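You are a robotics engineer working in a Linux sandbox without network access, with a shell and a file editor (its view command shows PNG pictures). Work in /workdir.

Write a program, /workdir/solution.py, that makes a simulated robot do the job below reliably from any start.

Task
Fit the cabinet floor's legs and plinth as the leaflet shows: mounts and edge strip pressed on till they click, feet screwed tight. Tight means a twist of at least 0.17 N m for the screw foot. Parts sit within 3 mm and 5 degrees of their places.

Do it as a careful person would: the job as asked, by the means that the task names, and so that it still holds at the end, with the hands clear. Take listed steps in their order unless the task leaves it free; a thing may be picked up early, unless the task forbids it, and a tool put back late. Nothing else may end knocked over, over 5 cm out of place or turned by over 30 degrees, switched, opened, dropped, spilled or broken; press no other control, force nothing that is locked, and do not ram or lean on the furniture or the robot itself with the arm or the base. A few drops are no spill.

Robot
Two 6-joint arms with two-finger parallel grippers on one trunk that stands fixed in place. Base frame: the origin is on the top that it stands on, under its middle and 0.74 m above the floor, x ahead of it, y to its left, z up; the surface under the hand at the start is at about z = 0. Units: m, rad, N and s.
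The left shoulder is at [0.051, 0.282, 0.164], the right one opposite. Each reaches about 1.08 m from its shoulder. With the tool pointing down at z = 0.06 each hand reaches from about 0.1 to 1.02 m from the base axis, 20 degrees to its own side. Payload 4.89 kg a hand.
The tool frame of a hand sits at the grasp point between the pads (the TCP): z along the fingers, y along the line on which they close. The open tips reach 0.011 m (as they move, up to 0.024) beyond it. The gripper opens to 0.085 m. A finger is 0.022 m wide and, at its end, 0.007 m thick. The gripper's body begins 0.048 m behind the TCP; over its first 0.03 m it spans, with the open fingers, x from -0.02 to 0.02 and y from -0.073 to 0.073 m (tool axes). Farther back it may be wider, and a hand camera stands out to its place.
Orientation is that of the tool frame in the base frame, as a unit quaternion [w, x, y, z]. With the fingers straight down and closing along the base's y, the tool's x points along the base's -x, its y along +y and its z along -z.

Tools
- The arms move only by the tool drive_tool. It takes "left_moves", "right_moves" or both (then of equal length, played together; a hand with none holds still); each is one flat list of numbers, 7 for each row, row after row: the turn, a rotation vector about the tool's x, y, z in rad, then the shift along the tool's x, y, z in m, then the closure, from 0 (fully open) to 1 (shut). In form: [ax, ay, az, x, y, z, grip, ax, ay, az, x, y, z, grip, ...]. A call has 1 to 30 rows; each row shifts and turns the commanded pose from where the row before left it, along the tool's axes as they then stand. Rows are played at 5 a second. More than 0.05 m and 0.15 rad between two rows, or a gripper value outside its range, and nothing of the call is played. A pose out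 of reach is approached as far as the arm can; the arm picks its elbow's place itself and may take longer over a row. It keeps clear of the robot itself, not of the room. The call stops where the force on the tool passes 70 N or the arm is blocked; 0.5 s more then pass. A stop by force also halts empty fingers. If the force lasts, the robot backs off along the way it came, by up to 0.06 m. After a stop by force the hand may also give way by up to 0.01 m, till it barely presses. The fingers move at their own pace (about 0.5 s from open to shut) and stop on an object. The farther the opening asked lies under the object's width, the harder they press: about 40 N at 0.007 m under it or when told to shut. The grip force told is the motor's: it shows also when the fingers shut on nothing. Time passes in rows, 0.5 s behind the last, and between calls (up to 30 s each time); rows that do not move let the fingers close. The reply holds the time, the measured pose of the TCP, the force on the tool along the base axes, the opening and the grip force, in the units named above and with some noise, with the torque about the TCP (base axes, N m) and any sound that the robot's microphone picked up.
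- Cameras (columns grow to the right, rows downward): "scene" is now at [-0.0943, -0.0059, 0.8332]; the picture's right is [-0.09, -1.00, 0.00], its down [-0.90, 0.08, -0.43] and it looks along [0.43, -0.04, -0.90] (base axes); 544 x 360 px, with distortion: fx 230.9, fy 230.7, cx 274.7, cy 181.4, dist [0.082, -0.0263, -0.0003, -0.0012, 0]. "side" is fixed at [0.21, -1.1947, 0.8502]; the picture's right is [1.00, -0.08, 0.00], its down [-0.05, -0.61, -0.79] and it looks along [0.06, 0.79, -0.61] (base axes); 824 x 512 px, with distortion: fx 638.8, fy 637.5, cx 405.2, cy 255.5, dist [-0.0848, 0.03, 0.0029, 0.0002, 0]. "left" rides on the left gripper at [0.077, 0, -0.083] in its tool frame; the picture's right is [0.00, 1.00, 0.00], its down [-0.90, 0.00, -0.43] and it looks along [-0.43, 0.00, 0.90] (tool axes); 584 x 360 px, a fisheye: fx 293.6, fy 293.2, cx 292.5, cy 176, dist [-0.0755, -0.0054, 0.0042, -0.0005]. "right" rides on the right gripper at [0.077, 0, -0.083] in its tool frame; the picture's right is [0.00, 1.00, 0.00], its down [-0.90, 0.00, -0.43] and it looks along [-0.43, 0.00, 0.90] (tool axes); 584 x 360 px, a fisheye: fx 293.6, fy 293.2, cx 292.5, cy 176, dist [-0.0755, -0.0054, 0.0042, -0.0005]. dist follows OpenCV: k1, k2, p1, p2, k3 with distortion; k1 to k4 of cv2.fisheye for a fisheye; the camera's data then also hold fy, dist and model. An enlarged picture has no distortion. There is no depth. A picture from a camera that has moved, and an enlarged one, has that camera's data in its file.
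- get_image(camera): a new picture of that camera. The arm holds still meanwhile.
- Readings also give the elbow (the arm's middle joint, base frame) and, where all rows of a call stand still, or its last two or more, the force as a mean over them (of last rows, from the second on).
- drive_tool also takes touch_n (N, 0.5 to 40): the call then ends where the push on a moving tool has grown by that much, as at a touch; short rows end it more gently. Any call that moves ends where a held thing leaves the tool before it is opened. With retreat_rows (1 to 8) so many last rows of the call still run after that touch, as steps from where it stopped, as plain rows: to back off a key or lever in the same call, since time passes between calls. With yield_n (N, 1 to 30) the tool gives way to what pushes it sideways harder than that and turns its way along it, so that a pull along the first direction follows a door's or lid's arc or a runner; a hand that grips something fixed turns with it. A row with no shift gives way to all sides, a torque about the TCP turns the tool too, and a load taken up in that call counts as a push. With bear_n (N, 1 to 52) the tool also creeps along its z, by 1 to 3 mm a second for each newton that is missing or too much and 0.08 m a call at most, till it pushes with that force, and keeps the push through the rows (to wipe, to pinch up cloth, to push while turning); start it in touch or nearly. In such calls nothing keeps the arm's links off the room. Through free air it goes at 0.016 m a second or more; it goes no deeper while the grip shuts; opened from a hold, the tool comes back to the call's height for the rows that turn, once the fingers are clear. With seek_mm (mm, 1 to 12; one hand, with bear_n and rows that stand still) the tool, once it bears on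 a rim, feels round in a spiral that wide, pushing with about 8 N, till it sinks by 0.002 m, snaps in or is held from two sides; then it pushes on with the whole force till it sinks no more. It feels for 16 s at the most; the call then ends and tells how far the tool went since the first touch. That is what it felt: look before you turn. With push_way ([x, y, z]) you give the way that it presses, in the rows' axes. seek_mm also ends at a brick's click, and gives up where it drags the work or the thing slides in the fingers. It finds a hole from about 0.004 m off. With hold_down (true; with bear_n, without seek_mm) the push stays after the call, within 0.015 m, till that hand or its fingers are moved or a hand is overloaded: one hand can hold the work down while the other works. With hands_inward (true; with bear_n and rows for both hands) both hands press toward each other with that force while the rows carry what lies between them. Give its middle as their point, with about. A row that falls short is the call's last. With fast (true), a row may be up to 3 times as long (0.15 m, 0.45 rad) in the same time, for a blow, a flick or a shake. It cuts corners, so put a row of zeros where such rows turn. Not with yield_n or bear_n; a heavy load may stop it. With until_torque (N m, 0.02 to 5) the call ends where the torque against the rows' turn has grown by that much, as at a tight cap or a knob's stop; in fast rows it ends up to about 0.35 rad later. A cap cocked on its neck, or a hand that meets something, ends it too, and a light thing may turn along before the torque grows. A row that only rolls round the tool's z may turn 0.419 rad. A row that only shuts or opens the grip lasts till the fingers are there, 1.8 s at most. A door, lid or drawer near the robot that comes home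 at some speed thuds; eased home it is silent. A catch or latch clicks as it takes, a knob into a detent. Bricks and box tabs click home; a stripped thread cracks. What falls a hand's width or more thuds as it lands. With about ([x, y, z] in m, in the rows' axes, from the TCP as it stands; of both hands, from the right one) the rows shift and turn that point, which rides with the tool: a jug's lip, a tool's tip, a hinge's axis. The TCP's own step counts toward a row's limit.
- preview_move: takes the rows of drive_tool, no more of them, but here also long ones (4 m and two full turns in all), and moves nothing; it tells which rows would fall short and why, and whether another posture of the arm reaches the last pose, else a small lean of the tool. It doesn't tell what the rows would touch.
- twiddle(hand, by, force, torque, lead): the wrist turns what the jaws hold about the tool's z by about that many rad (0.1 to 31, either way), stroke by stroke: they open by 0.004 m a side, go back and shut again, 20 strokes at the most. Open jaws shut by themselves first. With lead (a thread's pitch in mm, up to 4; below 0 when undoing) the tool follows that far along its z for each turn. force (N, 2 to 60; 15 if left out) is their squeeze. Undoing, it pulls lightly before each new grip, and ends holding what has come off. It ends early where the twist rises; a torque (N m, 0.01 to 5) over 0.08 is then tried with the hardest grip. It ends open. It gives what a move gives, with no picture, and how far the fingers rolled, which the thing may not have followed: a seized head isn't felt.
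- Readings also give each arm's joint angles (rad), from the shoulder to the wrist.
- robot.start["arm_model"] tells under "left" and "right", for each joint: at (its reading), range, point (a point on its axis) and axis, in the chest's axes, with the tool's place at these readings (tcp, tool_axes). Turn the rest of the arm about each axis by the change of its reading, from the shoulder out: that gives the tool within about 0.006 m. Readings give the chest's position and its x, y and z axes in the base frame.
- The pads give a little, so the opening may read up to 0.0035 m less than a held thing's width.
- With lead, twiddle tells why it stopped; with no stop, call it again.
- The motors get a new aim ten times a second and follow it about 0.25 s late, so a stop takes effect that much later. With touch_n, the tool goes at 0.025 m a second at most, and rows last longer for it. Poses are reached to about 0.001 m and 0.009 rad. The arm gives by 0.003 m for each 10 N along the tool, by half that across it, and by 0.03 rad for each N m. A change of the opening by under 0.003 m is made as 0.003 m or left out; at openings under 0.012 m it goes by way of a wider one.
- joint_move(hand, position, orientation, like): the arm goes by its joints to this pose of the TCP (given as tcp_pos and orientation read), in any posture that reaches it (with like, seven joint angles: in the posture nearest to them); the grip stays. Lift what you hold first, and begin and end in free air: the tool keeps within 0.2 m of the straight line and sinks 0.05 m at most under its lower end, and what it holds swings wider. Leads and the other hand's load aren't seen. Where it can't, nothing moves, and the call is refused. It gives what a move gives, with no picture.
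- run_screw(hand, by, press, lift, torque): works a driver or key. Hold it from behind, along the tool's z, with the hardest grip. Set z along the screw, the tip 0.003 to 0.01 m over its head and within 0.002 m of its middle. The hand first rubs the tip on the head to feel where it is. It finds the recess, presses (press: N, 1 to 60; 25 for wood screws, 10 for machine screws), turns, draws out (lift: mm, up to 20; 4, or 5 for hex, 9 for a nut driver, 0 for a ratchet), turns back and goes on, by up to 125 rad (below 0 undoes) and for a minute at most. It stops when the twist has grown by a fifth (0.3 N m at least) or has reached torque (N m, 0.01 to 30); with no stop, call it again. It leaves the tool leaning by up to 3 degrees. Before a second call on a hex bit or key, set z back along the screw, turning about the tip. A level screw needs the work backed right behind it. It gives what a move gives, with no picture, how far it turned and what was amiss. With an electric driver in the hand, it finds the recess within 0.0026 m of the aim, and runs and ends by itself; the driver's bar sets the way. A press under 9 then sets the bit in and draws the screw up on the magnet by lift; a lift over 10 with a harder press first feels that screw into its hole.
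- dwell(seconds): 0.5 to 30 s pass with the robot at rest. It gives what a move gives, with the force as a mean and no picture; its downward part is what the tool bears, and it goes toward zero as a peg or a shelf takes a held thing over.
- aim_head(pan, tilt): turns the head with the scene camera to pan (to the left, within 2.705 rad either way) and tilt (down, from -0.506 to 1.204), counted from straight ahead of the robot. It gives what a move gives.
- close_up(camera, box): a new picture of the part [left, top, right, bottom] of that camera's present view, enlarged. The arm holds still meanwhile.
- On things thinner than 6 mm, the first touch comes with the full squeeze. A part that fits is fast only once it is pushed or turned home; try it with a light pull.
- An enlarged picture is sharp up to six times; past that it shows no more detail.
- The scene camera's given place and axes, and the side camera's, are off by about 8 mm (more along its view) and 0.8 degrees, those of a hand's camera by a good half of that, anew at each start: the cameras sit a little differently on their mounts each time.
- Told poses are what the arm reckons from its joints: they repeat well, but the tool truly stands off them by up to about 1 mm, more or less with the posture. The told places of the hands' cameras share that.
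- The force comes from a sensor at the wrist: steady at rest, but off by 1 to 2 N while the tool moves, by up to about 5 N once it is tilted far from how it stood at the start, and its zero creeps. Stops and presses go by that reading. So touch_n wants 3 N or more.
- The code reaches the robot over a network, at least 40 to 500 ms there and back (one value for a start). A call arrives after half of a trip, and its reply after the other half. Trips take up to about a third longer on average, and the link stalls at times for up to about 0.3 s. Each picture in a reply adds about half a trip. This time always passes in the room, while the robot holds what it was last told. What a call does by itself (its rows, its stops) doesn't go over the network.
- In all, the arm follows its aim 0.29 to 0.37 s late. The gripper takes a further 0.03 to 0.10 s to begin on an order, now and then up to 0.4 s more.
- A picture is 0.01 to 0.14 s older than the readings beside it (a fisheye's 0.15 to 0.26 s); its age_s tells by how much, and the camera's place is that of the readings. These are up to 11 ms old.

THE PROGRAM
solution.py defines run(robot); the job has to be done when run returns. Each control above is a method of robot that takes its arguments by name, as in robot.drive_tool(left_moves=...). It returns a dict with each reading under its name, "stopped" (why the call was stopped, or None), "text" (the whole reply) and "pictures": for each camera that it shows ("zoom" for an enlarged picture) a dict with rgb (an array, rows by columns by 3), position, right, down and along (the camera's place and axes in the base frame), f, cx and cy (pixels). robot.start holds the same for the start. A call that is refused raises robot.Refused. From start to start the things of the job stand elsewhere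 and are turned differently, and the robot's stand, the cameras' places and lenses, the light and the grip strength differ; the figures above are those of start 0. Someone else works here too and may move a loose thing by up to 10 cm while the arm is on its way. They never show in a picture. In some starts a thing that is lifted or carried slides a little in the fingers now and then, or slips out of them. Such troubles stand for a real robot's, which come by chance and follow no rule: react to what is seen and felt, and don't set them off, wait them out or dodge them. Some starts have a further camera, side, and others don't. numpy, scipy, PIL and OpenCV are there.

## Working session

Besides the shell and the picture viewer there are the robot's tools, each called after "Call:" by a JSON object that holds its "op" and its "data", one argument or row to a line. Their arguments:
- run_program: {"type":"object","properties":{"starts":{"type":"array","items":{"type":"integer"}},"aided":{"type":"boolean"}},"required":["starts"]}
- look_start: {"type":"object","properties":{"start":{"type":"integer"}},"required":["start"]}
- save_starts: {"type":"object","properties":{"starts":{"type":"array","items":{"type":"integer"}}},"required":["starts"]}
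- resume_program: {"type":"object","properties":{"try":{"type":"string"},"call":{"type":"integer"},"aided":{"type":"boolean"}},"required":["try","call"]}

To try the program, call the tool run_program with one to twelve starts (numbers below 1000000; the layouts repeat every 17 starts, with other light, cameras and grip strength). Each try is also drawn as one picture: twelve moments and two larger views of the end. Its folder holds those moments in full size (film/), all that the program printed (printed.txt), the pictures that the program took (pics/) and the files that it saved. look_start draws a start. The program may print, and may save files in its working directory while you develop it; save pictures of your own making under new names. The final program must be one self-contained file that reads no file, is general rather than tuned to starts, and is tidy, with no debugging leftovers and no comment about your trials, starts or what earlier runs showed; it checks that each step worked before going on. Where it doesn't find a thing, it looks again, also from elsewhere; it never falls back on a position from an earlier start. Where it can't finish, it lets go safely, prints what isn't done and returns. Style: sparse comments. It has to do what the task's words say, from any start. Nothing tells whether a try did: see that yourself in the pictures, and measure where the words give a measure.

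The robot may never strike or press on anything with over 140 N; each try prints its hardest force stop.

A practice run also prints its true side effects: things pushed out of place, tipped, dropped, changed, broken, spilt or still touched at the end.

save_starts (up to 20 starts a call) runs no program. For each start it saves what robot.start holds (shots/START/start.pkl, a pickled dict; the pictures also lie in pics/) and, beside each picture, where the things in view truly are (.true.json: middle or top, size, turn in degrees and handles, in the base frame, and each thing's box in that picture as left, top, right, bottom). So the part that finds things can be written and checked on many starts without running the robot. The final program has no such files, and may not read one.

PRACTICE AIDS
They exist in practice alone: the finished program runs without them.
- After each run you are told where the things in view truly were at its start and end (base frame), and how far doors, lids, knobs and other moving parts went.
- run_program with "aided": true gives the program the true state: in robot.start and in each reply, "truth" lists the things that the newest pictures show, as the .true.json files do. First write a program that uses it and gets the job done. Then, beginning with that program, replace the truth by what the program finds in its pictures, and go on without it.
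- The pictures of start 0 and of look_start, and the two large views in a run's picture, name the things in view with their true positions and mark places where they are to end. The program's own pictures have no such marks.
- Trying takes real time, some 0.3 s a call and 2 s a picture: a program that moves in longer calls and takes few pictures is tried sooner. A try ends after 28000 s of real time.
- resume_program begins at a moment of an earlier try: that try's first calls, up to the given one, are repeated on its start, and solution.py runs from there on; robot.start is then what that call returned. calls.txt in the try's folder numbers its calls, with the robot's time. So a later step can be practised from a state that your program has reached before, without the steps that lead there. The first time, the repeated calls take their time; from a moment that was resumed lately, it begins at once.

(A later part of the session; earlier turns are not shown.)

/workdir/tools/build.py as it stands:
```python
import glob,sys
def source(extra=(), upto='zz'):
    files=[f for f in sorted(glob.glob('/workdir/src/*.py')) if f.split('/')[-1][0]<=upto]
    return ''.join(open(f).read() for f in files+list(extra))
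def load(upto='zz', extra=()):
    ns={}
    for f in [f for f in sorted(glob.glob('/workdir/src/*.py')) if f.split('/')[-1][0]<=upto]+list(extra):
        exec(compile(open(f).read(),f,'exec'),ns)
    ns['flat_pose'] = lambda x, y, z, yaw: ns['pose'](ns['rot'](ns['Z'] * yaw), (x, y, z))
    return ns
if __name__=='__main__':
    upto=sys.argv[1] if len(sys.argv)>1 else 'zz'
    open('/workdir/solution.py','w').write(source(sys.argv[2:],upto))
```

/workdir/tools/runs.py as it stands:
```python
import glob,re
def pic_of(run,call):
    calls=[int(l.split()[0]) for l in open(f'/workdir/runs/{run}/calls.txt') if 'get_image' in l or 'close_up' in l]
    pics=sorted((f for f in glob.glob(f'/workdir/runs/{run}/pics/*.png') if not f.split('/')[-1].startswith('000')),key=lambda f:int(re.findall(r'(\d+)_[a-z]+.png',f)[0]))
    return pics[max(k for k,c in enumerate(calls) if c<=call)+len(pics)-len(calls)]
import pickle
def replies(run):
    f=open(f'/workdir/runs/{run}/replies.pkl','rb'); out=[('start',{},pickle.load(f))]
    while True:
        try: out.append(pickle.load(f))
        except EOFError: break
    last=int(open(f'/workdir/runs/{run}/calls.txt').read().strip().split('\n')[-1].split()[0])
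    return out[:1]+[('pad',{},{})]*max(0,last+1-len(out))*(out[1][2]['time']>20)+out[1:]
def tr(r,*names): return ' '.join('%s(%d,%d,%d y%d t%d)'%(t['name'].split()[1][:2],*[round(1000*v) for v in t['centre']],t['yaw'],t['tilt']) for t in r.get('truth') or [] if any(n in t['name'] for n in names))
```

```bash
cd /workdir && cat src/j_plan.py src/h_robot.py
```

```text
# ---------------------------------------------------------------- choosing grasps

class Grasps:
    """Tool poses in a thing's frame, all of one width, that keep the hand off the rest of the thing."""

    def __init__(self, kind, width, specs, axes=np.eye(3), seats=True):
        poses, costs = [], []
        for point, across, lean, depth, cost in specs:
            closing = heading(math.radians(across))
            closing, approach = axes @ closing, axes @ rot(closing * math.radians(lean)) @ -Z
            for flip in 1, -1:
                poses.append(pose(frame(approach, flip * closing), point - approach * (tip_reach(width) - depth)))
                costs.append(cost)
        T, keep = np.array(poses), True
        for back, spare in (0, 0.003), (0.012, 0.006), (0.024, 0.006), (0.04, 0.006):
            balls = hand_balls(width + spare)
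            pts = (balls[:, :3] - back * Z) @ T[:, :3, :3].transpose(0, 2, 1) + T[:, None, :3, 3]
            keep &= gaps(kind.solids, pts, balls[:, 3], 0.002).min(1) > 0
        self.width, self.T, self.cost, self.seats = width, T[keep], np.array(costs)[keep], seats


def corner_drop(lean, depth=0.009):
    """How far a leaning fingertip's corner lies beyond the point that is gripped."""
    return depth * abs(math.cos(math.radians(lean))) + 0.011 * abs(math.sin(math.radians(lean)))


def grasp_table():
    """Grasps by kind; those that cannot seat a part only serve to get it out of a tight place."""
    around, skew = range(0, 360, 10), lambda a: abs(math.sin(math.radians(a)))
    along = [(x, lean) for x in np.arange(-0.12, 0.13, 0.03) for lean in (0, 20, -20, 35, -35, 50, -50)]
    aside = [(x, 12 * abs(x)) for x in (-0.12, -0.09, -0.062, 0.062, 0.09, 0.12)]
    on_tube = (0.022, 0.009, 0), (0.034, 0.009, 0.1), (0.043, 0.009, 0.3), (0.02, 0.005, 0.4), (0.034, 0.005, 0.5)
    return {
        MOUNT: [Grasps(MOUNT, 0.034, [((0, 0, 0.0055 + corner_drop(lean)), a, lean, 0.009, 0.3 * skew(a))
                                      for a in around for lean in (0, 15, 28, 38, 46, 54, 62)]),
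                Grasps(MOUNT, 0.034, [((0, 0, z), a, lean, depth, cost + 0.5 * skew(a)) for a in around
                                      for lean in range(65, 150, 10) for z, depth, cost in on_tube], seats=False),
                Grasps(MOUNT, 0.058, [((0, y, z), a, lean, 0.005, 1) for a in (0, 180) for lean in range(35, 160, 10)
                                      for y in (-0.008, 0, 0.008) for z in (-0.002, 0.006)], seats=False),
                Grasps(MOUNT, 0.061, [((x, 0, 0.0195), 90, lean, 0.007, 1.5) for x in (-0.0145, 0.0145)
                                      for lean in range(0, 360, 10)], tipped(90), False),
                Grasps(MOUNT, 0.01, [((x, 0, -0.0065), a, lean, depth, 2 - 100 * depth) for x in (-0.016, 0.016)
                                     for a in around for lean in (150, 160, 170, 180) for depth in (0.0015, 0.003)],
                       seats=False)],
        CLIP: [Grasps(CLIP, 0.044, [((0, 0, min(0.004 + corner_drop(lean), 0.016)), a, lean, 0.009, 0.2 * skew(a))
                                    for a in around for lean in (0, 15, 30, 40, 50)]),
               Grasps(CLIP, 0.044, [((0, 0, 0.011), a, lean, 0.005, 0.5 + skew(a)) for a in around
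                                    for lean in range(60, 181, 10)], seats=False),
               Grasps(CLIP, 0.022, [((0, 0, 0.011), 90, lean, -0.008, 0.6) for lean in range(60, 301, 10)],
                      tipped(90), False),
               Grasps(CLIP, 0.0715, [((0, -0.0138, 0.016), a, lean, 0.007, 0.8) for a in (90, 270)
                                     for lean in range(0, 181, 15)], seats=False),
               Grasps(CLIP, 0.024, [((0, y, 0.018), a, lean, 0.007, 1) for a in (0, 180) for y in (-0.038, -0.052)
                                    for lean in range(0, 181, 15)], seats=False)],
        FOOT: [Grasps(FOOT, 0.0516, [((0, 0, 0.05), a, lean, 0.013, 0.6 * (lean > 0)) for a in around
                                     for lean in (0, 15, 28, 36, 43, 50, 57, 64)]),
               Grasps(FOOT, 0.034, [((0, 0, 0.039 - corner_drop(lean)), a, lean, 0.009, 0.5) for a in around
                                    for lean in (*range(60, 130, 9), 131, 134, 137, 160, 180)], seats=False),
               Grasps(FOOT, 0.012, [(0.022 * heading(math.radians(a - 90)) + 0.05 * Z, 90, a, 0.003, 2)
                                    for a in around], tipped(90), False)],
        BOARD: [Grasps(BOARD, 0.012, [((x, 0, 0.064), 90, lean, 0.012, 12 * abs(x)) for x, lean in along]),
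                Grasps(BOARD, 0.078, [((x, 0, 0.039), 90, lean, 0.003, cost) for x, cost in aside
                                      for lean in (0, 180)], tipped(90), False)],
        STRIP: [Grasps(STRIP, 0.0188, [((x, 0, 0.0035 + corner_drop(lean, 0.006)), 90, lean, 0.006, 12 * abs(x))
                                      for x, lean in along]),
                Grasps(STRIP, 0.0188, [((x, 0, 0.0075), 90, 180, 0.004, cost) for x, cost in aside], seats=False),
                Grasps(STRIP, 0.015, [((x, 0, 0.0075), 90, lean, 0.0055, cost) for x, cost in aside
                                      for lean in (0, 180)], tipped(90), False)],
    }


class Move:
    """One carry: a hand takes a thing in a grasp and brings it to a target pose, where a sequel may take over."""

    def __init__(self, cost, hand, thing, grasp, width, opening, target):
        self.cost, self.hand, self.thing, self.grasp = cost, hand, thing, grasp
        self.width, self.opening, self.target = width, min(opening, FULL_GAP), target
        self.final, self.sequel = True, None


def awkwardness(T):
    """Grows as the tool leans and as its camera sinks to the bench."""
    lean = np.arccos(np.clip(-T[..., 2, 2], -1, 1))
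    barred = np.where(lean > np.where(T[..., 2, 3] > 0.19, 1.65, 1.15), np.inf, 0)
    return lean ** 2 + 1.2 * np.maximum(0.45 - T[..., 2, :3] @ unit(CAMERA[:3, 3]), 0) + barred


STAND_OFF, LIFT = 0.07, 0.08


class Planner(Bench):
    def __init__(self, robot):
        super().__init__(robot)
        self.grasps, self.dice = grasp_table(), np.random.default_rng(0)

    def tightness(self, hand, T, rise, solids, opening):
        """A cost for each tool pose, from the room along the ways in and up; infinite where there is none."""
        balls, first = hand_balls(opening), hand.solve(T)
        least = np.where(np.isnan(first[:, 0]), -1, 0.012)
        for back, up in (0, 0), (0.02, 0), (0, 0.025), (0.045, 0), (0, rise / 2), (STAND_OFF, 0), (0, rise):
            live = np.flatnonzero(least > 0.0015)
            P = T[live].copy()
            P[:, :3, 3] += up * Z - back * P[:, :3, 2]
            q = hand.solve(P)
            free = hand.clearance(q, solids, balls, 0.012)
            least[live] = np.minimum(least[live], np.where(np.abs(q - first[live]).max(1) < 1, free, -1))
        return np.where(least > 0.0015, 0.003 / np.maximum(least, 0.0015), np.inf)

    def holds(self, hand, thing, family, poses, costs, rise, spare=0.008):
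        """Adds to each grasp's cost that of holding the thing so at each pose; only the cheapest are checked."""
        T = np.array(poses)[:, None] @ family.T
        cost = costs + awkwardness(T)
        for failure in hand.failures:
            alike = (T[..., :3, :3] * failure[:3, :3]).sum((-1, -2)) > 2.8
            cost += 1.5 * (alike & (np.linalg.norm(T[..., :3, 3] - failure[:3, 3], axis=-1) < 0.02))
        live = np.isfinite(cost)
        q, solids = hand.solve(T[live]), self.solids(hand, [thing])
        q[~hand.can_swing(q, solids)] = np.nan
        unwinding = (3 - hand.sign * q[:, 5]) * (thing.kind is FOOT and rise > LIFT)
        effort = 0.03 * np.abs(q - hand.q).sum(1) + 0.1 * unwinding
        cost[live] += np.nan_to_num(effort, nan=np.inf)
        cost[cost.argsort(1).argsort(1) >= max(900 // len(T), 5)] = np.inf
        live = np.isfinite(cost)
        cost[live] += self.tightness(hand, T[live], rise, solids, family.width + spare)
        return cost

    def families(self, thing, seating):
        families = [family for family in self.grasps[thing.kind] if family.seats or not seating]
        return [(hand, family) for hand in self.hands for family in families]

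    def moves(self, thing, targets, rise, seating):
        """For each target pose, the best way to carry the thing there in one grasp, or None."""
        best, spares = [None] * len(targets), (0.014, 0.007)
        for hand, family in self.families(thing, seating):
            picks = np.vstack([self.holds(hand, thing, family, [thing.T], family.cost + 0.006 / spare, LIFT, spare)
                               for spare in spares])
            costs = self.holds(hand, thing, family, targets, picks.min(0), rise)
            for n, (k, cost) in enumerate(zip(costs.argmin(1), costs.min(1))):
                if cost < (best[n].cost if best[n] else np.inf):
                    opening = family.width + spares[picks[:, k].argmin()]
                    best[n] = Move(cost, hand, thing, family.T[k], family.width, opening, targets[n])
        return best

    def free_poses(self, thing, rests):
        """Poses in which a thing would lie clear of all else on the bench, at the roomiest places."""
        grid, size = level_grid((0.42, 0, 0.012), 0.02, (12, 34)).reshape(-1, 3), thing.kind.radius
        bases = [s.at(np.eye(4), 0.09 * (thing.kind is BOARD)) for hand in self.hands for s in hand.base()]
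        solids = self.blockers([thing]) + self.fixtures + bases
        room = np.minimum(gaps(solids, grid, most=0.12), -self.top.distance(grid) - 0.03)
        worth, poses = np.where(room > min(size, 0.05) + 0.015, room + 0.1 - 0.05 * np.abs(grid[:, 1]), -1), []
        while len(poses) < 72 * len(rests) and worth.max() > 0:
            spot = grid[worth.argmax()]
            worth[np.linalg.norm(grid - spot, axis=1) < 0.14] = -1
            for T in (moved(spin(k * math.pi / 6) @ rest, spot * (1, 1, 0)) for rest in rests for k in range(12)):
                pts = thing.kind.balls(T)[:, :3]
                if size < 0.05 or min(gaps(solids, pts).min(), -self.top.distance(pts).max() - 0.01) > 0.02:
                    poses.append(T)
        return poses

    def onward(self, thing, poses, targets, rise):
        """The cost of carrying a thing on to a target from each of some poses that differ in place and heading."""
        best = np.full(len(poses), np.inf)
        for hand, family in self.families(thing, True):
            leaning = np.minimum(awkwardness(poses[0] @ family.T), 99)
            costs = self.holds(hand, thing, family, targets, family.cost + 0.4 + leaning, rise).min(0) - leaning
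            best = np.minimum(best, self.holds(hand, thing, family, poses, costs, LIFT, 0.014).min(1))
        return best

    def detour(self, thing, targets, rise, coming=()):
        """A move that sets the thing down where it is easier to carry to a target, past things still to come.
        Among places with no way onward chance has a say, so that the same one is not tried again and again."""
        for rests in thing.kind.stable, [thing.kind.resting(thing.T[:3, :3])]:
            poses = self.free_poses(thing, rests)
            moves = [m for m in self.moves(thing, poses, LIFT, False) if m] if poses else []
            if moves:
                break
        else:
            return None
        poses, present = np.array([m.target for m in moves]), self.things
        onward = 20 - 5 * poses[:, 2, 2] + self.dice.random(len(poses)) * bool(targets)
        self.things = [*present, *coming]
        for rest in rests if targets else []:
            alike = np.abs(poses[:, 2, :3] - rest[2, :3]).max(1) < 0.001
            if alike.any():
                onward[alike] = np.minimum(onward[alike], self.onward(thing, poses[alike], targets, rise))
        self.things = present
        for move, cost in zip(moves, onward):
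            move.cost, move.final = move.cost + cost, False
        return min(moves, key=lambda m: m.cost)

    def relay(self, thing, targets, rise):
        """A move that lifts a long thing which has fallen over, for the other hand to take it by its top."""
        kind, seating, options = thing.kind, self.grasps[thing.kind][0], []
        places = [(x, y, z) for x in (0.3, 0.42) for y in (-0.25, 0, 0.25) for z in (0.22, 0.32)]
        poses = [moved(spin(k * math.pi / 2) @ kind.resting(tipped(roll)), place)
                 for place in places for k in range(4) for roll in (-90, -45, 45, 90)]
        exposure = np.array([2 * T[2, 3] - np.linalg.norm((T - self.panel.T)[:2, 3]) for T in poses])
        for hand, family in self.families(thing, False):
            picks = self.holds(hand, thing, family, [thing.T], family.cost, LIFT, 0.012)[0]
            if not family.seats and np.isfinite(picks).any():
                ends = self.holds(hand.other, thing, seating, targets, seating.cost, rise)
                gives = self.holds(hand, thing, family, poses, picks, 0) + exposure[:, None]
                costs = gives[:, :, None] + self.holds(hand.other, thing, seating, poses, ends.min(0), 0)[:, None]
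                costs[:, np.abs(family.T[:, None, 0, 3] - seating.T[:, 0, 3]) < 0.055] = np.inf
                options += [(costs[n, g, k], hand, family, poses[n], family.T[g], seating.T[k], ends[:, k].argmin())
                            for n, g, k in np.argwhere(np.isfinite(costs))]
        for cost, hand, family, T, give, take, end in sorted(options, key=lambda o: o[0])[:300]:
            own, other = (h.solve([T @ grasp @ shift(z=-back) for back in (0, STAND_OFF / 2, STAND_OFF)])
                          for h, grasp in ((hand, give), (hand.other, take)))
            room = hand.other.clearance(other, hand.body(own[0]) + hand.body(own[2]), hand_balls(0.04))
            if room.min() > 0.005 and room[2] > 0.025:
                move = Move(cost, hand, thing, give, family.width, family.width + 0.012, T)
                move.sequel = Move(0, hand.other, thing, take, seating.width, seating.width + 0.02, targets[end])
                return move
        return None

    def plan(self, things, targets, rise):
        """The next move toward bringing one of the things to one of the targets."""
        if things[0].kind in LONG and things[0].T[2, 2] < 0.7:
            return self.relay(things[0], targets, rise)
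        moves = [m for thing in things for m in self.moves(thing, targets, rise, True) if m]
        for thing in things:
            if min([m.cost for m in moves if m.final] + [m.cost - 3 for m in moves if not m.final], default=9) > 3.5:
                moves += filter(None, [self.detour(thing, targets, rise)])
        return min(moves, key=lambda m: m.cost, default=None)


# ---------------------------------------------------------------- moving the hands

class Setback(Exception):
    """A step went wrong; the job can go on after a fresh look."""


class NoWay(Setback):
    pass


GIVE = np.array([0.00015, 0.00015, 0.0003])
POST = [capsule((0, 0, 0), (-0.1, 0, 0.85), 0.048), capsule((0, 0, 0), (0, 0, 0.06), 0.058)]
ROOM = POST + [box(3, 3, (-1, 0)), box((-1, -0.38), 3, (0, 2))]


class Hand(Arm):
    def __init__(self, side, robot, state):
        super().__init__(side, state)
        self.side, self.robot, self.state = side, robot, state
        self.eye, self.opening = Eye(), FULL_GAP
        self.load = self.hold = self.origin = self.other = self.aim = self.exit = None
        self.tare, self.failures = np.zeros((2, 3)), []

    def reading(self, name):
        return np.array(self.state[f"{self.side}_{name}"], float)

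    @property
    def T(self):
        return pose(Rotation.from_quat(np.roll(self.reading("orientation"), -1)).as_matrix(), self.reading("tcp_pos"))

    @property
    def q(self):
        return np.delete(self.reading("joint angles"), 2)

    @property
    def gap(self):
        return float(self.reading("finger_gap"))

    def balls(self):
        if self.load:
            return np.vstack([hand_balls(self.gap), self.load.kind.balls(self.hold)])
        return hand_balls(self.opening)

    def effort(self, q):
        return np.abs((q - self.q) * (1, 1, 0.8, 0.6, 0.6, 0.5)).sum(-1)

    def occupied(self, q):
        """The solids of the arm and of what it holds."""
        return self.body(q) + ([s.at(self.tool(q) @ self.hold) for s in self.load.kind.solids] if self.load else [])

    def base(self):
        return [capsule(self.shoulder * (1, 1, 0.1), self.shoulder + 0.012 * Z, 0.076)]

    def can_swing(self, q, solids):
        """Whether the shoulder can turn to each posture without its low housing meeting something on the way."""
        turns = np.arange(self.low[0], self.high[0], 0.02)
        centres, _, radius = self.links(np.outer(turns, np.eye(6)[0]))[1][0]
        barred = turns[(gaps(solids, centres, radius, 0.01) < 0.003) & (np.abs(turns - self.q[0]) > 0.1)]
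        return ~((barred - self.q[0]) * (barred - q[:, :1]) < 0).any(1)

    def listen(self, reply):
        """Counts the sounds of push fits: a part snaps or clicks as it takes and pops as it comes loose."""
        words = re.findall(r"[a-z]+", str(reply.get("heard") or ""))
        self.state["snaps"] += words.count("snap") + words.count("click")
        self.state["pops"] += words.count("pop")
        return reply

    def rows(self, steps, **options):
        """Plays turns and shifts in the tool's axes; returns why they were cut short, if they were."""
        grip = float(np.clip(1 - self.opening / FULL_GAP, 0, 1))
        for first in range(0, len(steps), 30):
            moves = [float(v) for step in steps[first:first + 30] for v in (*step, grip)]
            reply = self.listen(self.robot.drive_tool(**{self.side + "_moves": moves}, **options))
            self.state.update(reply)
            if self.load:
                self.load.T = self.T @ self.hold
            if reply["stopped"]:
                return reply["stopped"]
        return None

    def play(self, poses, rest=0, **options):
        steps = [inv(a) @ b for a, b in zip([self.T] + poses, poses)]
        return self.rows([(*rotvec(s[:3, :3]), *s[:3, 3]) for s in steps] + [np.zeros(6)] * rest, **options)

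    def follow(self, poses, rest=2):
        stopped = self.play(poses, rest)
        if stopped:
            raise Setback(f"the {self.side} arm was held up ({stopped})")

    def sweep(self, poses):
        """Follows a way through free air, and goes back a little if the arm runs into something after all."""
        way = [self.T] + poses
        try:
            self.follow(poses)
        except Setback:
            if not (self.load and self.dropped()):
                reached = np.argmin([sum(apart(self.T, T)) for T in way])
                self.play(line(self.T, way[max(reached - 2, 0)]))
            raise

    def move(self, T, step=0.03, rest=2):
        self.follow(line(self.T, T, step, 0.12), rest)

    def feel(self, T, force=5, step=0.004):
        """Goes straight toward a pose and tells whether something was touched on the way."""
        return bool(self.play(line(self.T, T, step, 0.05), touch_n=force))

    def roll(self, angle, step=0.41, rest=0, **options):
        n = math.ceil(abs(angle) / step)
        return self.rows([(0, 0, angle / max(n, 1), 0, 0, 0)] * n + [np.zeros(6)] * rest, **options)

    def grip(self, opening, rows=1):
        self.opening = min(opening, FULL_GAP)
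        self.rows([np.zeros(6)] * rows)

    def leave(self):
        """Backs out of a tight place."""
        way_out, self.exit = self.exit, None
        self.follow(line(self.T, way_out, 0.02, 0.12))

    def dropped(self):
        return self.gap < self.opening + 0.002

    def push(self):
        """The force on the tool, in its own axes."""
        return self.T[:3, :3].T @ (self.reading("force") - self.tare[0])

    def press(self, force, way, rows=5, **options):
        return self.rows([np.zeros(6)] * rows, bear_n=force, push_way=(self.T[:3, :3].T @ way).tolist(), **options)

    def zero(self):
        self.tare = np.array([self.reading("force"), self.reading("torque")])

    def twist(self):
        """The torque against a roll of the tool."""
        return (self.tare[1] - self.reading("torque")) @ self.T[:3, 2]

    def relax(self):
        """Takes back the arm's spring, so that the hand stays where it is but no longer pushes."""
        for _ in range(3):
            if np.linalg.norm(self.push()) < 3:
                break
            self.rows([(0, 0, 0, *self.push() * GIVE / 2)] * 2 + [np.zeros(6)] * 2)

    def shape(self, own):
        """Capsules that cover the arm in a picture, its own camera's or the other's."""
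        T, links = self.links(self.q)
        balls = [b for b in hand_balls(self.gap) if b[0] < 0.04 or not own] if own or self.load else ROUGH_HAND
        return ([capsule(a[0], b[0], 0.85 * r) for a, b, r in links[:6 if own else None]]
                + [capsule(self.shoulder * (1, 1, 0.05), self.shoulder, 0.07)]
                + [Solid(self.T @ shift(*b[:3]), (0, 0, 0), grow=b[3]) for b in balls])

    def picture(self):
        picture = self.listen(self.robot.get_image(camera=self.side))["pictures"][self.side]
        return View(picture, self.T @ CAMERA, self.eye, POST + self.shape(True) + self.other.shape(False))


def look_turns():
    around = np.arange(8) * math.pi / 4
    ways = [-Z] + [math.sin(lean) * heading(a) - math.cos(lean) * Z for lean in (0.42, 0.8) for a in around]
    return np.array([frame(way, np.cross(way, X + 0.1 * Y)) @ rot(Z * a) for way in ways for a in around])


LOOK_TURNS = look_turns()


class Rig:
    """Both arms among the things on the bench."""

    def __init__(self, robot):
        self.state = dict(robot.start, snaps=0, pops=0)
        self.hands = [Hand(side, robot, self.state) for side in ("left", "right")]
        self.hands[0].other, self.hands[1].other = self.hands[::-1]
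        self.things, self.fixtures, self.views, self.homes = [], [], [], {}

    def solids(self, hand, but=()):
        things = [t for t in self.things if t not in but and t is not hand.load]
        return ROOM + self.fixtures + hand.other.base() + [s for t in things for s in t.solids()]

    def blockers(self, but=()):
        return [s for t in self.things if t not in but for s in t.solids()]

    def drive(self, hand, q):
        if np.abs(q - hand.q).max() < 0.01:
            return True
        path = hand.route(hand.q, q, self.solids(hand) + hand.other.occupied(hand.other.q), hand.balls())
        if path:
            hand.sweep(hand.trace(path))
        return bool(path)

    def park(self, hand, taken=()):
        """Folds an arm up, clear of the solids that are given."""
        parks = np.array([(turn, lift, bend, lift + bend, math.pi / 2, np.clip(hand.q[5], -1.6, 1.6))
                          for lift, bend in ((-0.7, 1.75), (-0.3, 1.5)) for turn in np.arange(-1.8, 1.7, 0.3)])
        solids = self.solids(hand)
        room = hand.clearance(parks, solids + list(taken) + hand.other.occupied(hand.other.q), hand.balls())
        parks = parks[(room > 0.025) & (parks[:, 0] >= hand.low[0])]
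        effort = np.abs(parks[:, 0] - hand.q[0]) + 0.7 * np.abs(parks[:, 0] + 0.5) + parks[:, 1]
        sweeps = hand.q + (parks[:, None] - hand.q) * np.linspace(0.2, 1, 9)[:, None]
        sweeps[..., 1:] = parks[:, None, 1:]
        blocked = hand.clearance(sweeps.reshape(-1, 6), solids, hand.balls()).reshape(-1, 9).min(1) < 0
        return any(self.drive(hand, parks[k]) for k in np.argsort(effort + 10 * blocked)[:4])

    def make_room(self, hand, postures, may_stay=True):
        """Gets the other arm clear of these postures."""
        other, taken = hand.other, [s for q in postures for s in hand.occupied(q)]
        if other.load:
            return hand.clearance(postures, other.occupied(other.q), hand.balls()).min() > 0.02
        return may_stay and other.clearance(other.q, taken, other.balls())[0] > 0.025 or self.park(other, taken)

    def travel(self, hand, q, later=()):
        needed = [q, *later]
        for second_try in False, True:
            if second_try and not self.park(hand):
                break
            between = [hand.q + (q - hand.q) * t for t in (0.3, 0.5, 0.7)]
            if self.make_room(hand, needed + between) or self.make_room(hand, needed):
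                if self.drive(hand, q) or self.make_room(hand, needed, False) and self.drive(hand, q):
                    return
        raise NoWay(f"the {hand.side} arm found no free way")

    def vantages(self, hand, point, distance, solids, turns=LOOK_TURNS, lowest=0.55):
        """Free postures whose camera faces a point, with the camera's direction from the point."""
        T = np.tile(np.eye(4), (len(turns), 1, 1))
        back = -turns @ CAMERA[:3, 2]
        T[:, :3, :3], T[:, :3, 3] = turns, point + distance * back - turns @ CAMERA[:3, 3]
        q = hand.solve(T)
        free = (hand.clearance(q, solids, hand.balls()) > 0.018) & (back[:, 2] > lowest) & hand.can_swing(q, solids)
        return q[free], back[free]

    def look(self, point, distance, hands=None, unlike=(), but=(), turns=LOOK_TURNS):
        """A picture of a point from the handiest free place, if possible not from where other views were taken."""
        options = []
        for hand in hands or self.hands:
            solids = self.solids(hand) + (hand.other.occupied(hand.other.q) if hand.other.load else [])
            for far in distance, distance + 0.08:
                for q, back in zip(*self.vantages(hand, point, far, solids, turns)):
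                    near = min([angle_between(back, v.T[:3, 3] - point) for v in unlike], default=1)
                    cost = hand.effort(q) + 8 * (far - distance) + 8 * max(0.6 - near, 0) + 3 * (1 - back[2])
                    options.append((cost, hand, q))
        tries = 0
        for _, hand, q in sorted(options, key=lambda o: o[0]):
            around = point + ring(0.02, 0.015, 4)
            camera = (hand.tool(q) @ CAMERA)[:3, 3]
            screens = self.solids(hand, but) + hand.body(q, False)[:6]
            screens += hand.other.body(hand.other.q) if hand.other.load else []
            if hidden(around, camera, screens).sum() > 1:
                continue
            try:
                self.travel(hand, q)
                return self.note(hand.picture())
            except NoWay:
                tries += 1
                if tries > 2:
                    break
        return None

    def go(self, hand, T, later=()):
        postures = hand.solve([T, *later])
        if np.isnan(postures).any():
            raise NoWay(f"a pose is out of the {hand.side} arm's reach")
        self.travel(hand, postures[0], postures[1:])

    def note(self, view):
        self.views.append(view)
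        return view
```

```bash
cd /workdir && cat tools/past.py && cat exp/drop2.py && cat exp/dbg.py && grep -E "SETBACK|XBUG|XDROP|review|search|next_move|true_up" runs/062_start163/log.txt | cut -c1-220 | head -50
```

```text
"""job_at(run, call): the program's model at the last checkpoint before a call; view_at(job, call): that call's picture."""
import sys,glob,os; sys.path[:0]=['/workdir/tools']
from dev import *
import build as _b; NS=_b.load(); globals().update(NS)
from runs import replies, pic_of
import dev; dev.__dict__.update(NS); KINDS.update({k:NS[v.name.upper()] for k,v in KINDS.items()})
class Fake:
    Refused=Exception
    def __init__(s,R): s.start=R[0][2]
def job_at(run,call):
    R=replies(run); s=Job(Fake(R)); s.R,s.run=R,run
    cks=[int(f.split('_')[-1][:-4]) for f in glob.glob(f'/workdir/runs/{run}/ck_*.pkl')]
    ck=pickle.load(open(f'/workdir/runs/{run}/ck_{max([c for c in cks if c<=call] or [min(cks)])}.pkl','rb'))
    s.things=[Thing(NS[k],T,sc) for k,T,sc in ck['things']]; s.panel=s.of(PANEL)[0]
    s.top,s.fixtures=Solid(*ck['top']),[Solid(*f) for f in ck['fixtures']]
    for k,(i,k.place,k.done,k.turned) in ((k,v) for k,v in zip(s.slots,ck['slots'])): k.part=None if i is None else s.things[i]
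    for h,v in zip(s.hands,ck['hands']): h.eye.T,h.eye.tone,h.opening,_=v; h.eye.casts=[h.eye.tone]*7
    goto(s,call); return s
def goto(s,call):
    for n,kw,o in s.R[max(1,call-30):call+1]:
        if n!='get_image': s.state.update(o)
def view_at(s,call):
    goto(s,call); n,kw,o=s.R[call]; assert n=='get_image',call
    h=s.hands[kw['camera']=='right']; p=dict(o['pictures'][h.side]); p['rgb']=cv2.imread(pic_of(s.run,call))[:,:,::-1]
    return View(p,h.T@CAMERA,h.eye,POST+h.shape(True)+h.other.shape(False))
def truth_at(s,call,kind):
    for c in range(call,0,-1):
        t=[t for t in true_things(s.R[c][2].get('truth') or []) if t.kind is kind]
        if t: return t
def images(s,a,b): return [c for c in range(a,b+1) if s.R[c][0]=='get_image']
def save(ims,cols=3,size=(584,360),names=None):
    if os.path.exists('/workdir/v/a.png'): os.remove('/workdir/v/a.png')
    mont(ims,'/workdir/v/a.png',cols,size,names)

# development only: lets parts fall on their way, to practise picking them up again
import random
DROP = dict(left=None, count=0, rnd=None)
_take = Job.take
def take(s, move):
    DROP['rnd'] = rnd = DROP['rnd'] or random.Random(int(1e4 * FIRST['left_tcp_pos'][0] + 1e3 * FIRST['pictures']['left']['f']))
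    chance = {MOUNT: 0.3, CLIP: 0.6, FOOT: 0.35}.get(move.thing.kind, 0.2)
    DROP['left'] = rnd.choice([4, 4, 5, 5, 7, 9, 12, 99, 99]) if rnd.random() < chance and DROP['count'] < 6 and not move.sequel else None
    return _take(s, move)
Job.take = take
_follow = Hand.follow
def follow(s, poses, rest=2):
    left = DROP['left']
    if s.load and left:
        if left > 50 and left < 99: left = max(len(poses) - DROP['rnd'].choice([0, 1, 3]), 1)
        if left <= len(poses):
            DROP['left'] = None; DROP['count'] += 1
            if left > 25: s.play(poses[:left - 25]); poses, left = poses[left - 25:], 25
            way = poses[:left + 1]; steps = [inv(a) @ b for a, b in zip([s.T] + way, way)] + [np.eye(4)] * 2
            grips = [1 - s.opening / FULL_GAP] * (left - 1) + [max(1 - (s.gap + 0.004) / FULL_GAP, 0)] * 9
            s.state.update(s.listen(s.robot.drive_tool(**{s.side + '_moves': [float(v) for t, g in zip(steps, grips) for v in (*rotvec(t[:3, :3]), *t[:3, 3], g)]})))
            s.grip(s.opening, 2); log('XDROP', s.load.kind.name, mm(s.T[:3, 3]), s.gap)
            raise Setback('dropped on purpose')
        DROP['left'] = left - len(poses)
    return _follow(s, poses, rest)
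Hand.follow = follow
_line_up = Job.line_up
_zero = Hand.zero
def zero(s):
    if s.load: DROP['left'] = None
    return _zero(s)
Hand.zero = zero


# ================================================================ development only
import time, traceback, pickle
LOG = open('log.txt', 'w')
flat_pose = lambda x, y, z, yaw: pose(rot(Z * yaw), (x, y, z))
def log(*a): print('%5.0f' % Spy.now, '#%d' % Spy.calls, *a, file=LOG, flush=True)
mm = lambda v: '(' + ','.join('%.1f' % (1000 * x) for x in np.atleast_1d(v)) + ')'
dg = lambda a: '%.1f' % math.degrees(a)
NAMES = {'panel': 'cabinet', 'mount': 'leg mount', 'clip': 'plinth clip', 'foot': 'screw foot', 'board': 'plinth board', 'strip': 'plinth edge'}
REC = open('replies.pkl', 'wb')
def bare(r): return {**r, 'pictures': {k: {a: b for a, b in p.items() if a != 'rgb'} for k, p in (r.get('pictures') or {}).items()}}
class Spy:
    now, calls, truth, last = 0.0, 0, [], ''
    def __init__(s, r): s.r, s.start, s.Refused = r, r.start, r.Refused
    def __getattr__(s, name):
        def call(**kw):
            out = getattr(s.r, name)(**kw); Spy.calls += 1; Spy.now = out.get('time', Spy.now)
            if name == 'get_image': Spy.truth = (Spy.truth if Spy.last == name else []) + (out.get('truth') or [])
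            Spy.last = name; pickle.dump((name, kw, bare(out)), REC); REC.flush()
            if name == 'get_image' and out.get('heard'): log('     HEARD', out['heard'])
            if name == 'drive_tool':
                side = 'left' if 'left_moves' in kw else 'right'; opt = {k: v for k, v in kw.items() if 'moves' not in k and k != 'push_way'}
                if out.get('heard') or opt or out['stopped']:
                    log('    ', side[0], opt, len(kw[side + '_moves']) // 7, 'p', mm(out[side + '_tcp_pos']), 'F', out[side + '_force'], 'T', out[side + '_torque'], 'gap', out[side + '_finger_gap'], 'q5', out[side + '_joint angles'][6], 'HEARD ' + str(out['heard']) if out.get('heard') else '', (out['stopped'] or '')[:110])
            return out
        return call
def err(t):
    c = [u for u in Spy.truth if u['name'].startswith(NAMES.get(t.kind.name, '?'))]
    if not c: return 'at ' + mm(t.centre())
    u = min(c, key=lambda u: np.linalg.norm(u['centre'] - t.centre()))
    T = flat_pose(0, 0, 0, math.radians(u['yaw'])) @ pose(tipped(u.get('tilt', 0)))
    yaw = wrap(yaw_of(t.T) - math.radians(u['yaw']), math.pi) if t.kind.period else 0
    return 'err %s yaw %s tilt %s/%s' % (mm(t.centre() - u['centre']), dg(yaw), dg(angle_between(t.T[:3, 2], Z)), u.get('tilt', 0))
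def spy(cls, name, show):
    old = getattr(cls, name)
    def new(s, *a, **k):
        t = time.process_time()
        try: out = old(s, *a, **k)
        except Setback as e: log(name, 'SETBACK', e); raise
        except Exception: log(name, 'SETBACK XBUG', traceback.format_exc()); raise
        text = show(s, out, *a, **k)
        if text: log(name, text, '[%.1fs]' % (time.process_time() - t) if time.process_time() - t > 2 else '')
        return out
    setattr(cls, name, new)
ln = lambda T: round(math.degrees(angle_between(T[:3, 2], -Z)))
spy(Job, 'survey', lambda s, o: ' '.join('%s%d%s' % (t.kind.name[:2], 100 * t.score, mm(t.centre()).replace('.0', '')) for t in s.things))
spy(Job, 'next_move', lambda s, m, *a: 'NONE' if not m else '%s %s %s cost %.1f w%d lean %d,%d %s to %s' % (m.hand.side, m.thing.kind.name, mm(m.thing.centre()), m.cost, 1000 * m.width, ln(m.thing.T @ m.grasp), ln(m.target @ m.grasp), 'FINAL' if m.final else 'detour', mm(m.target[:3, 3])))
spy(Job, 'inspect', lambda s, o, t, v: err(t))
spy(Job, 'take', lambda s, o, m: '%s gap %.1f' % (o, 1000 * m.hand.gap))
spy(Job, 'check_hold', lambda s, o, h, v: '%.2f %s hold %s' % (o, err(h.load), mm(inv(h.hold)[:3, 3])))
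spy(Job, 'follow_panel', lambda s, o, v: '%s %s at %s %s' % (o, err(s.panel), mm(s.panel.T[:3, 3]), dg(yaw_of(s.panel.T))))
spy(Job, 'track_plinth', lambda s, o, v: '%.2f %s off %s lean %s' % (o, err(s.slots[-2].part), mm(s.slots[-2].place[:3, 3] - PLINTH), dg(-math.asin(s.slots[-2].place[1, 2]))))
spy(Job, 'relatch', lambda s, o, slot: '%s loose %d' % (mm(slot.part.centre()), s.unsnapped()))
spy(Job, 'low_side', lambda s, o, a: '' if o is None and not a else '%s %s' % (o, np.round(s.up, 3)))
spy(Job, 'level_panel', lambda s, o: '')
spy(Job, 'press_strip', lambda s, o: 'loose %d' % s.unsnapped())
spy(Job, 'lower', lambda s, o, *a: mm(o))
spy(Job, 'search', lambda s, o, k, *a, **kw: '' if o and not a else '%s %s' % (k.name, o))
spy(Job, 'look', lambda s, o, p, *a, **k: '%s %s' % (mm(p), bool(o)))
spy(Job, 'watch', lambda s, o, h, *a: 'none' if len(o) < 2 else 'from %s in tool' % mm(inv(h.T)[:3, :3] @ ((o[1].T @ CAMERA)[:3, 3] - h.load.centre())))
spy(Job, 'stroke', lambda s, o, h, slot, a: '%s turned %.1f' % (o, slot.turned))
for _n in 'click_in', 'slide_on', 'drop_in', 'cap': spy(Job, _n, lambda s, o, h, slot: '%s h %s' % (o, mm(s.height(h, slot))))
def checkpoint(s):
    sol = lambda o: (o.T, o.half, o.corner, o.grow)
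    pickle.dump(dict(things=[(t.kind.name.upper(), t.T, t.score) for t in s.things], top=sol(s.top), fixtures=[sol(f) for f in s.fixtures],
        slots=[(s.things.index(k.part) if k.part else None, k.place, k.done, k.turned) for k in s.slots], start=FIRST,
        hands=[(h.eye.T, h.eye.tone, h.opening, None) for h in s.hands], state=bare(s.state), calls=Spy.calls), open('ck_%d.pkl' % Spy.calls, 'wb'))
def restore(s, ck):
    s.things = [Thing(globals()[k], T, sc) for k, T, sc in ck['things']]; s.homes = {t.kind: t.T for t in s.things}; s.panel = s.of(PANEL)[0]
    s.top, s.fixtures = Solid(*ck['top']), [Solid(*f) for f in ck['fixtures']]; s.state.update(ck['state']); Spy.calls = ck['calls']
    for k, (i, k.place, k.done, k.turned) in ((k, v) for k, v in zip(s.slots, ck['slots'])): k.part = None if i is None else s.things[i]
    if 'home' in ck: s.state.update(snaps=ck['home'], pops=0)
    for h, v in zip(s.hands, ck['hands']): h.eye.T, h.eye.tone, h.opening, _ = v; h.eye.casts = [h.eye.tone] * 7
spy(Job, 'fill', lambda s, o, slot: '======== %s %s loose %d' % (slot.kind.name, o, s.unsnapped()))
def truth_line(): 
    seen = {}
    for t in Spy.truth:
        if any(k in t['name'] for k in ('clip', 'board', 'panel', 'mount', 'strip')): seen[(t['name'].split()[1][:2], *[round(1000 * v) for v in t['centre']])] = t['tilt']
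    return ' '.join('%s(%d,%d,%d t%d)' % (*k, v) for k, v in seen.items())
spy(Job, 'check', lambda s, o, slot: checkpoint(s) or '')
spy(Job, 'true_up', lambda s, o: '%s %s' % (s.upright, truth_line()))
spy(Job, 'straighten', lambda s, o, h: 'F %s h %s' % (np.round(s.panel.T[:3, :3].T @ (h.reading('force') - h.tare[0]), 1), mm((inv(s.panel.T) @ h.T @ h.hold)[:3, 3] - PLINTH)))
spy(Job, 'review', lambda s, o, t, v: '%s %s %s z %s' % (t.kind.name, o, err(t), np.round(t.T[:3, 2], 1)))
spy(Job, 'track', lambda s, o, v: '')
spy(Job, 'screw', lambda s, o, v: '')
spy(Job, 'finish', lambda s, o: 'loose %d' % s.unsnapped())
spy(Job, 'recover', lambda s, o: '')
spy(Job, 'seat', lambda s, o, *a: '')
_run = run
def run(robot):
    global FIRST
    robot = Spy(robot); FIRST = robot.start
    if robot.start.get('time', 0) > 1:
        ck = pickle.load(open(open('/workdir/exp/resume.txt').read().strip(), 'rb')); FIRST = robot.start = ck['start']
        Job.survey = lambda s: restore(s, ck); _c = Job.check; c0 = ck['calls']
        Job.check = lambda s, slot: Spy.calls > c0 and _c(s, slot)
    pickle.dump(bare(robot.start), REC)
    try: _run(robot)
    except Exception: log(traceback.format_exc()); print(traceback.format_exc()[-600:])
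    log('cpu', time.process_time())
   75 #37 next_move right mount (182.1,-133.0,19.3) cost 3.6 w34 lean 20,43 detour to (231.1,-665.2,11.1) [2.8s]
  123 #47 XDROP mount (257.3,-642.5,118.3) 0.0256
  199 #70 search mount False [41.5s]
  211 #74 review foot True err (0.8,0.0,-1.1) yaw 0.0 tilt 0.4/0 z [-0. -0.  1.] 
  211 #74 next_move right mount (183.9,-248.3,19.8) cost 4.1 w34 lean 10,64 detour to (234.8,-668.9,11.1) 
  243 #88 next_move right mount (240.3,-659.9,27.4) cost 1.5 w34 lean 17,15 FINAL to (381.5,-48.3,20.2) 
  283 #112 next_move right mount (526.8,-458.3,19.4) cost 3.7 w34 lean 20,43 detour to (534.8,-651.1,11.1) 
  297 #119 XDROP mount (533.2,-454.4,113.2) 0.0256
  297 #119 take SETBACK dropped on purpose
  393 #144 search mount False [55.1s]
  408 #150 review strip True err (-0.3,0.1,-0.1) yaw 0.3 tilt 0.4/0 z [ 0. -0.  1.] [2.6s]
  417 #154 review clip True err (-0.1,-0.5,-1.2) yaw -0.0 tilt 0.1/0 z [ 0. -0.  1.] 
  417 #154 next_move right mount (272.7,295.2,19.5) cost 4.7 w34 lean 22,44 detour to (588.9,-605.2,11.1) [2.4s]
  448 #167 next_move right mount (580.5,-600.7,27.3) cost 1.5 w34 lean 17,15 FINAL to (278.7,-66.7,20.9) 
  487 #193 next_move right mount (525.7,-460.5,19.5) cost 3.8 w34 lean 20,43 detour to (554.8,-511.1,11.1) [2.2s]
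  515 #208 review mount True err (-0.0,-0.4,-0.7) yaw 0.1 tilt 32.2/32 z [ 0.3 -0.5  0.8] 
  515 #208 next_move right mount (560.0,-520.4,27.3) cost 1.4 w34 lean 17,15 FINAL to (419.3,-254.7,20.6) 
  640 #257 search mount False [46.3s]
  768 #279 search mount False [89.3s]
  885 #291 search mount False [98.9s]
  997 #303 search mount True [107.2s]
  997 #303 next_move NONE [5.2s]
  997 #303 review mount False err (-286.3,508.3,6.5) yaw 73.2 tilt 168.4/0 z [ 0.2  0.  -1. ] 
 1014 #305 search mount True 
 1014 #305 next_move right mount (-77.8,-89.6,24.0) cost 5.4 w34 lean 9,9 detour to (540.9,-521.0,29.7) 
 1028 #309 review mount False err (-356.8,-22.6,-17.0) yaw -16.8 tilt 100.8/0 z [-0.   1.  -0.2] 
 1028 #309 inspect SETBACK a mount is not where it was
 1028 #309 take SETBACK a mount is not where it was
 1097 #325 search mount False [52.2s]
 1221 #344 search mount False [84.4s]
 1333 #355 search mount False [88.7s]
 1442 #366 search mount False [91.7s]
 1552 #376 search mount False [94.6s]
```

```bash
cd /workdir && for r in 161 169; do echo == $r; grep -E "SETBACK|XBUG|XDROP|review|search|next_move|true_up" runs/062_start$r/log.txt | cut -c1-200 | tail -32; ls runs/062_start$r | tr '\n' ' '; done
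```

```text
== 161
  578 #235 XDROP clip (339.0,5.3,150.0) 0.036
  578 #235 seat SETBACK dropped on purpose
  580 #237 search clip True [2.4s]
  580 #237 next_move left clip (389.9,-45.2,36.7) cost 1.7 w44 lean 0,0 FINAL to (278.4,55.7,26.5) 
  619 #254 XDROP clip (276.3,55.5,104.1) 0.036
  619 #254 seat SETBACK dropped on purpose
  624 #257 search clip True 
  640 #264 review board True err (0.2,0.2,-0.1) yaw -0.2 tilt 0.2/0 z [-0. -0.  1.] 
  640 #264 next_move left clip (253.5,59.3,40.8) cost 6.4 w22 lean 28,50 detour to (587.6,427.1,50.5) 
  657 #269 review clip False err (-7.5,4.3,-29.2) yaw -89.4 tilt 89.9/14 z [-0.  1.  0.] 
  657 #269 inspect SETBACK a clip is not where it was
  657 #269 take SETBACK a clip is not where it was
  730 #292 search clip False [26.6s]
  751 #298 review board True err (0.8,0.7,-0.3) yaw -0.1 tilt 0.0/0 z [-0.  0.  1.] 
  751 #298 next_move right clip (556.0,286.4,13.6) cost 1.8 w44 lean 0,0 FINAL to (277.6,55.2,26.1) 
  772 #306 XDROP clip (542.8,286.3,104.3) 0.036
  772 #306 take SETBACK dropped on purpose
  850 #329 search clip False [32.7s]
  850 #329 next_move right clip (543.6,286.5,14.7) cost 1.8 w44 lean 0,0 FINAL to (277.6,55.2,26.1) 
  968 #383 seat SETBACK a clip did not go in
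 1008 #398 review board True err (0.7,0.0,-0.3) yaw -0.1 tilt 0.1/0 z [-0.  0.  1.] 
 1017 #402 review clip True err (-0.5,0.3,-0.7) yaw -0.7 tilt 0.1/0 z [-0.  0.  1.] 
 1017 #402 next_move left clip (519.5,301.3,14.3) cost 1.7 w44 lean 0,0 FINAL to (277.9,55.3,25.7) 
 1053 #418 seat SETBACK the clip has shifted too far in the fingers
 1092 #433 review board True err (0.7,0.2,0.3) yaw -0.2 tilt 0.2/0 z [-0.  0.  1.] 
 1102 #437 review clip True err (-0.0,-0.7,-1.0) yaw 0.1 tilt 0.3/0 z [-0.  0.  1.] 
 1102 #437 next_move right clip (521.0,298.3,14.0) cost 1.8 w44 lean 0,0 FINAL to (277.8,55.2,26.4) 
 1217 #492 seat SETBACK a clip did not go in
 1255 #507 review board True err (0.7,0.3,-0.5) yaw -0.2 tilt 0.2/0 z [-0.  0.  1.] 
 1255 #507 next_move right clip (580.4,-360.6,14.4) cost 1.8 w44 lean 0,0 FINAL to (277.3,55.2,25.8) 
 1365 #561 seat SETBACK a clip did not go in
 1391 #571 review clip True err (1.1,0.3,-1.2) yaw -0.5 tilt 0.5/0 z [-0.  0.  1.] 
calls.txt ck_124.pkl ck_163.pkl ck_214.pkl ck_67.pkl film film.png log.txt pics printed.txt replies.pkl solution.py == 169
  359 #154 next_move left mount (314.5,217.1,24.1) cost 8.2 w10 lean 45,45 detour to (636.5,410.9,29.2) 
  389 #168 next_move left mount (619.7,419.9,23.9) cost 4.2 w34 lean 44,62 FINAL to (182.7,68.6,21.5) 
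  442 #196 next_move left clip (493.8,341.7,13.9) cost 1.8 w44 lean 0,0 FINAL to (390.7,-41.2,26.7) 
  461 #204 XDROP clip (502.7,266.9,178.4) 0.0359
  461 #204 seat SETBACK dropped on purpose
  463 #206 search clip True 
  473 #212 review board True err (0.1,-0.6,-0.6) yaw -0.2 tilt 0.1/0 z [-0.  0.  1.] 
  473 #212 next_move right clip (631.0,-239.6,13.8) cost 1.9 w44 lean 0,0 FINAL to (390.7,-41.2,26.7) 
  493 #220 XDROP clip (635.4,-228.8,185.2) 0.0359
  493 #220 seat SETBACK dropped on purpose
  500 #224 search clip True [4.6s]
  500 #224 next_move right clip (605.2,-234.4,14.6) cost 1.7 w44 lean 0,0 FINAL to (390.7,-41.2,26.7) 
  538 #244 next_move left clip (514.4,304.4,19.3) cost 22.4 w22 lean 9,9 detour to (615.9,460.4,21.9) 
  557 #252 XDROP clip (607.1,466.3,133.9) 0.014
  564 #256 search clip True [4.0s]
  564 #256 next_move left clip (565.3,450.7,14.5) cost 1.7 w44 lean 0,0 FINAL to (181.0,-34.7,27.5) 
  592 #266 XDROP clip (181.5,-33.4,161.5) 0.0359
  592 #266 seat SETBACK dropped on purpose
  660 #286 search clip True [41.8s]
  682 #293 review strip True err (-0.8,-0.1,-0.2) yaw -0.0 tilt 0.1/0 z [-0. -0.  1.] [2.5s]
  682 #293 next_move right clip (222.6,-24.6,36.7) cost 1.9 w44 lean 2,0 FINAL to (181.0,-34.7,27.5) 
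  710 #307 XDROP clip (181.4,-33.9,107.4) 0.0386
  710 #307 seat SETBACK dropped on purpose
  719 #311 check_hold SETBACK a clip slipped out
  719 #311 recover SETBACK a clip slipped out
  771 #335 search clip False [9.9s]
  780 #341 review strip True err (-0.8,-0.1,-0.1) yaw -0.1 tilt 0.1/0 z [-0. -0.  1.] [2.4s]
  820 #359 search clip False [8.0s]
  855 #371 search clip False [10.5s]
  890 #382 search clip False [12.3s]
  921 #392 search clip False [13.2s]
  956 #402 search clip False [18.2s]
calls.txt ck_154.pkl ck_196.pkl ck_244.pkl ck_71.pkl ck_98.pkl film film.png log.txt pics printed.txt replies.pkl solution.py 
```

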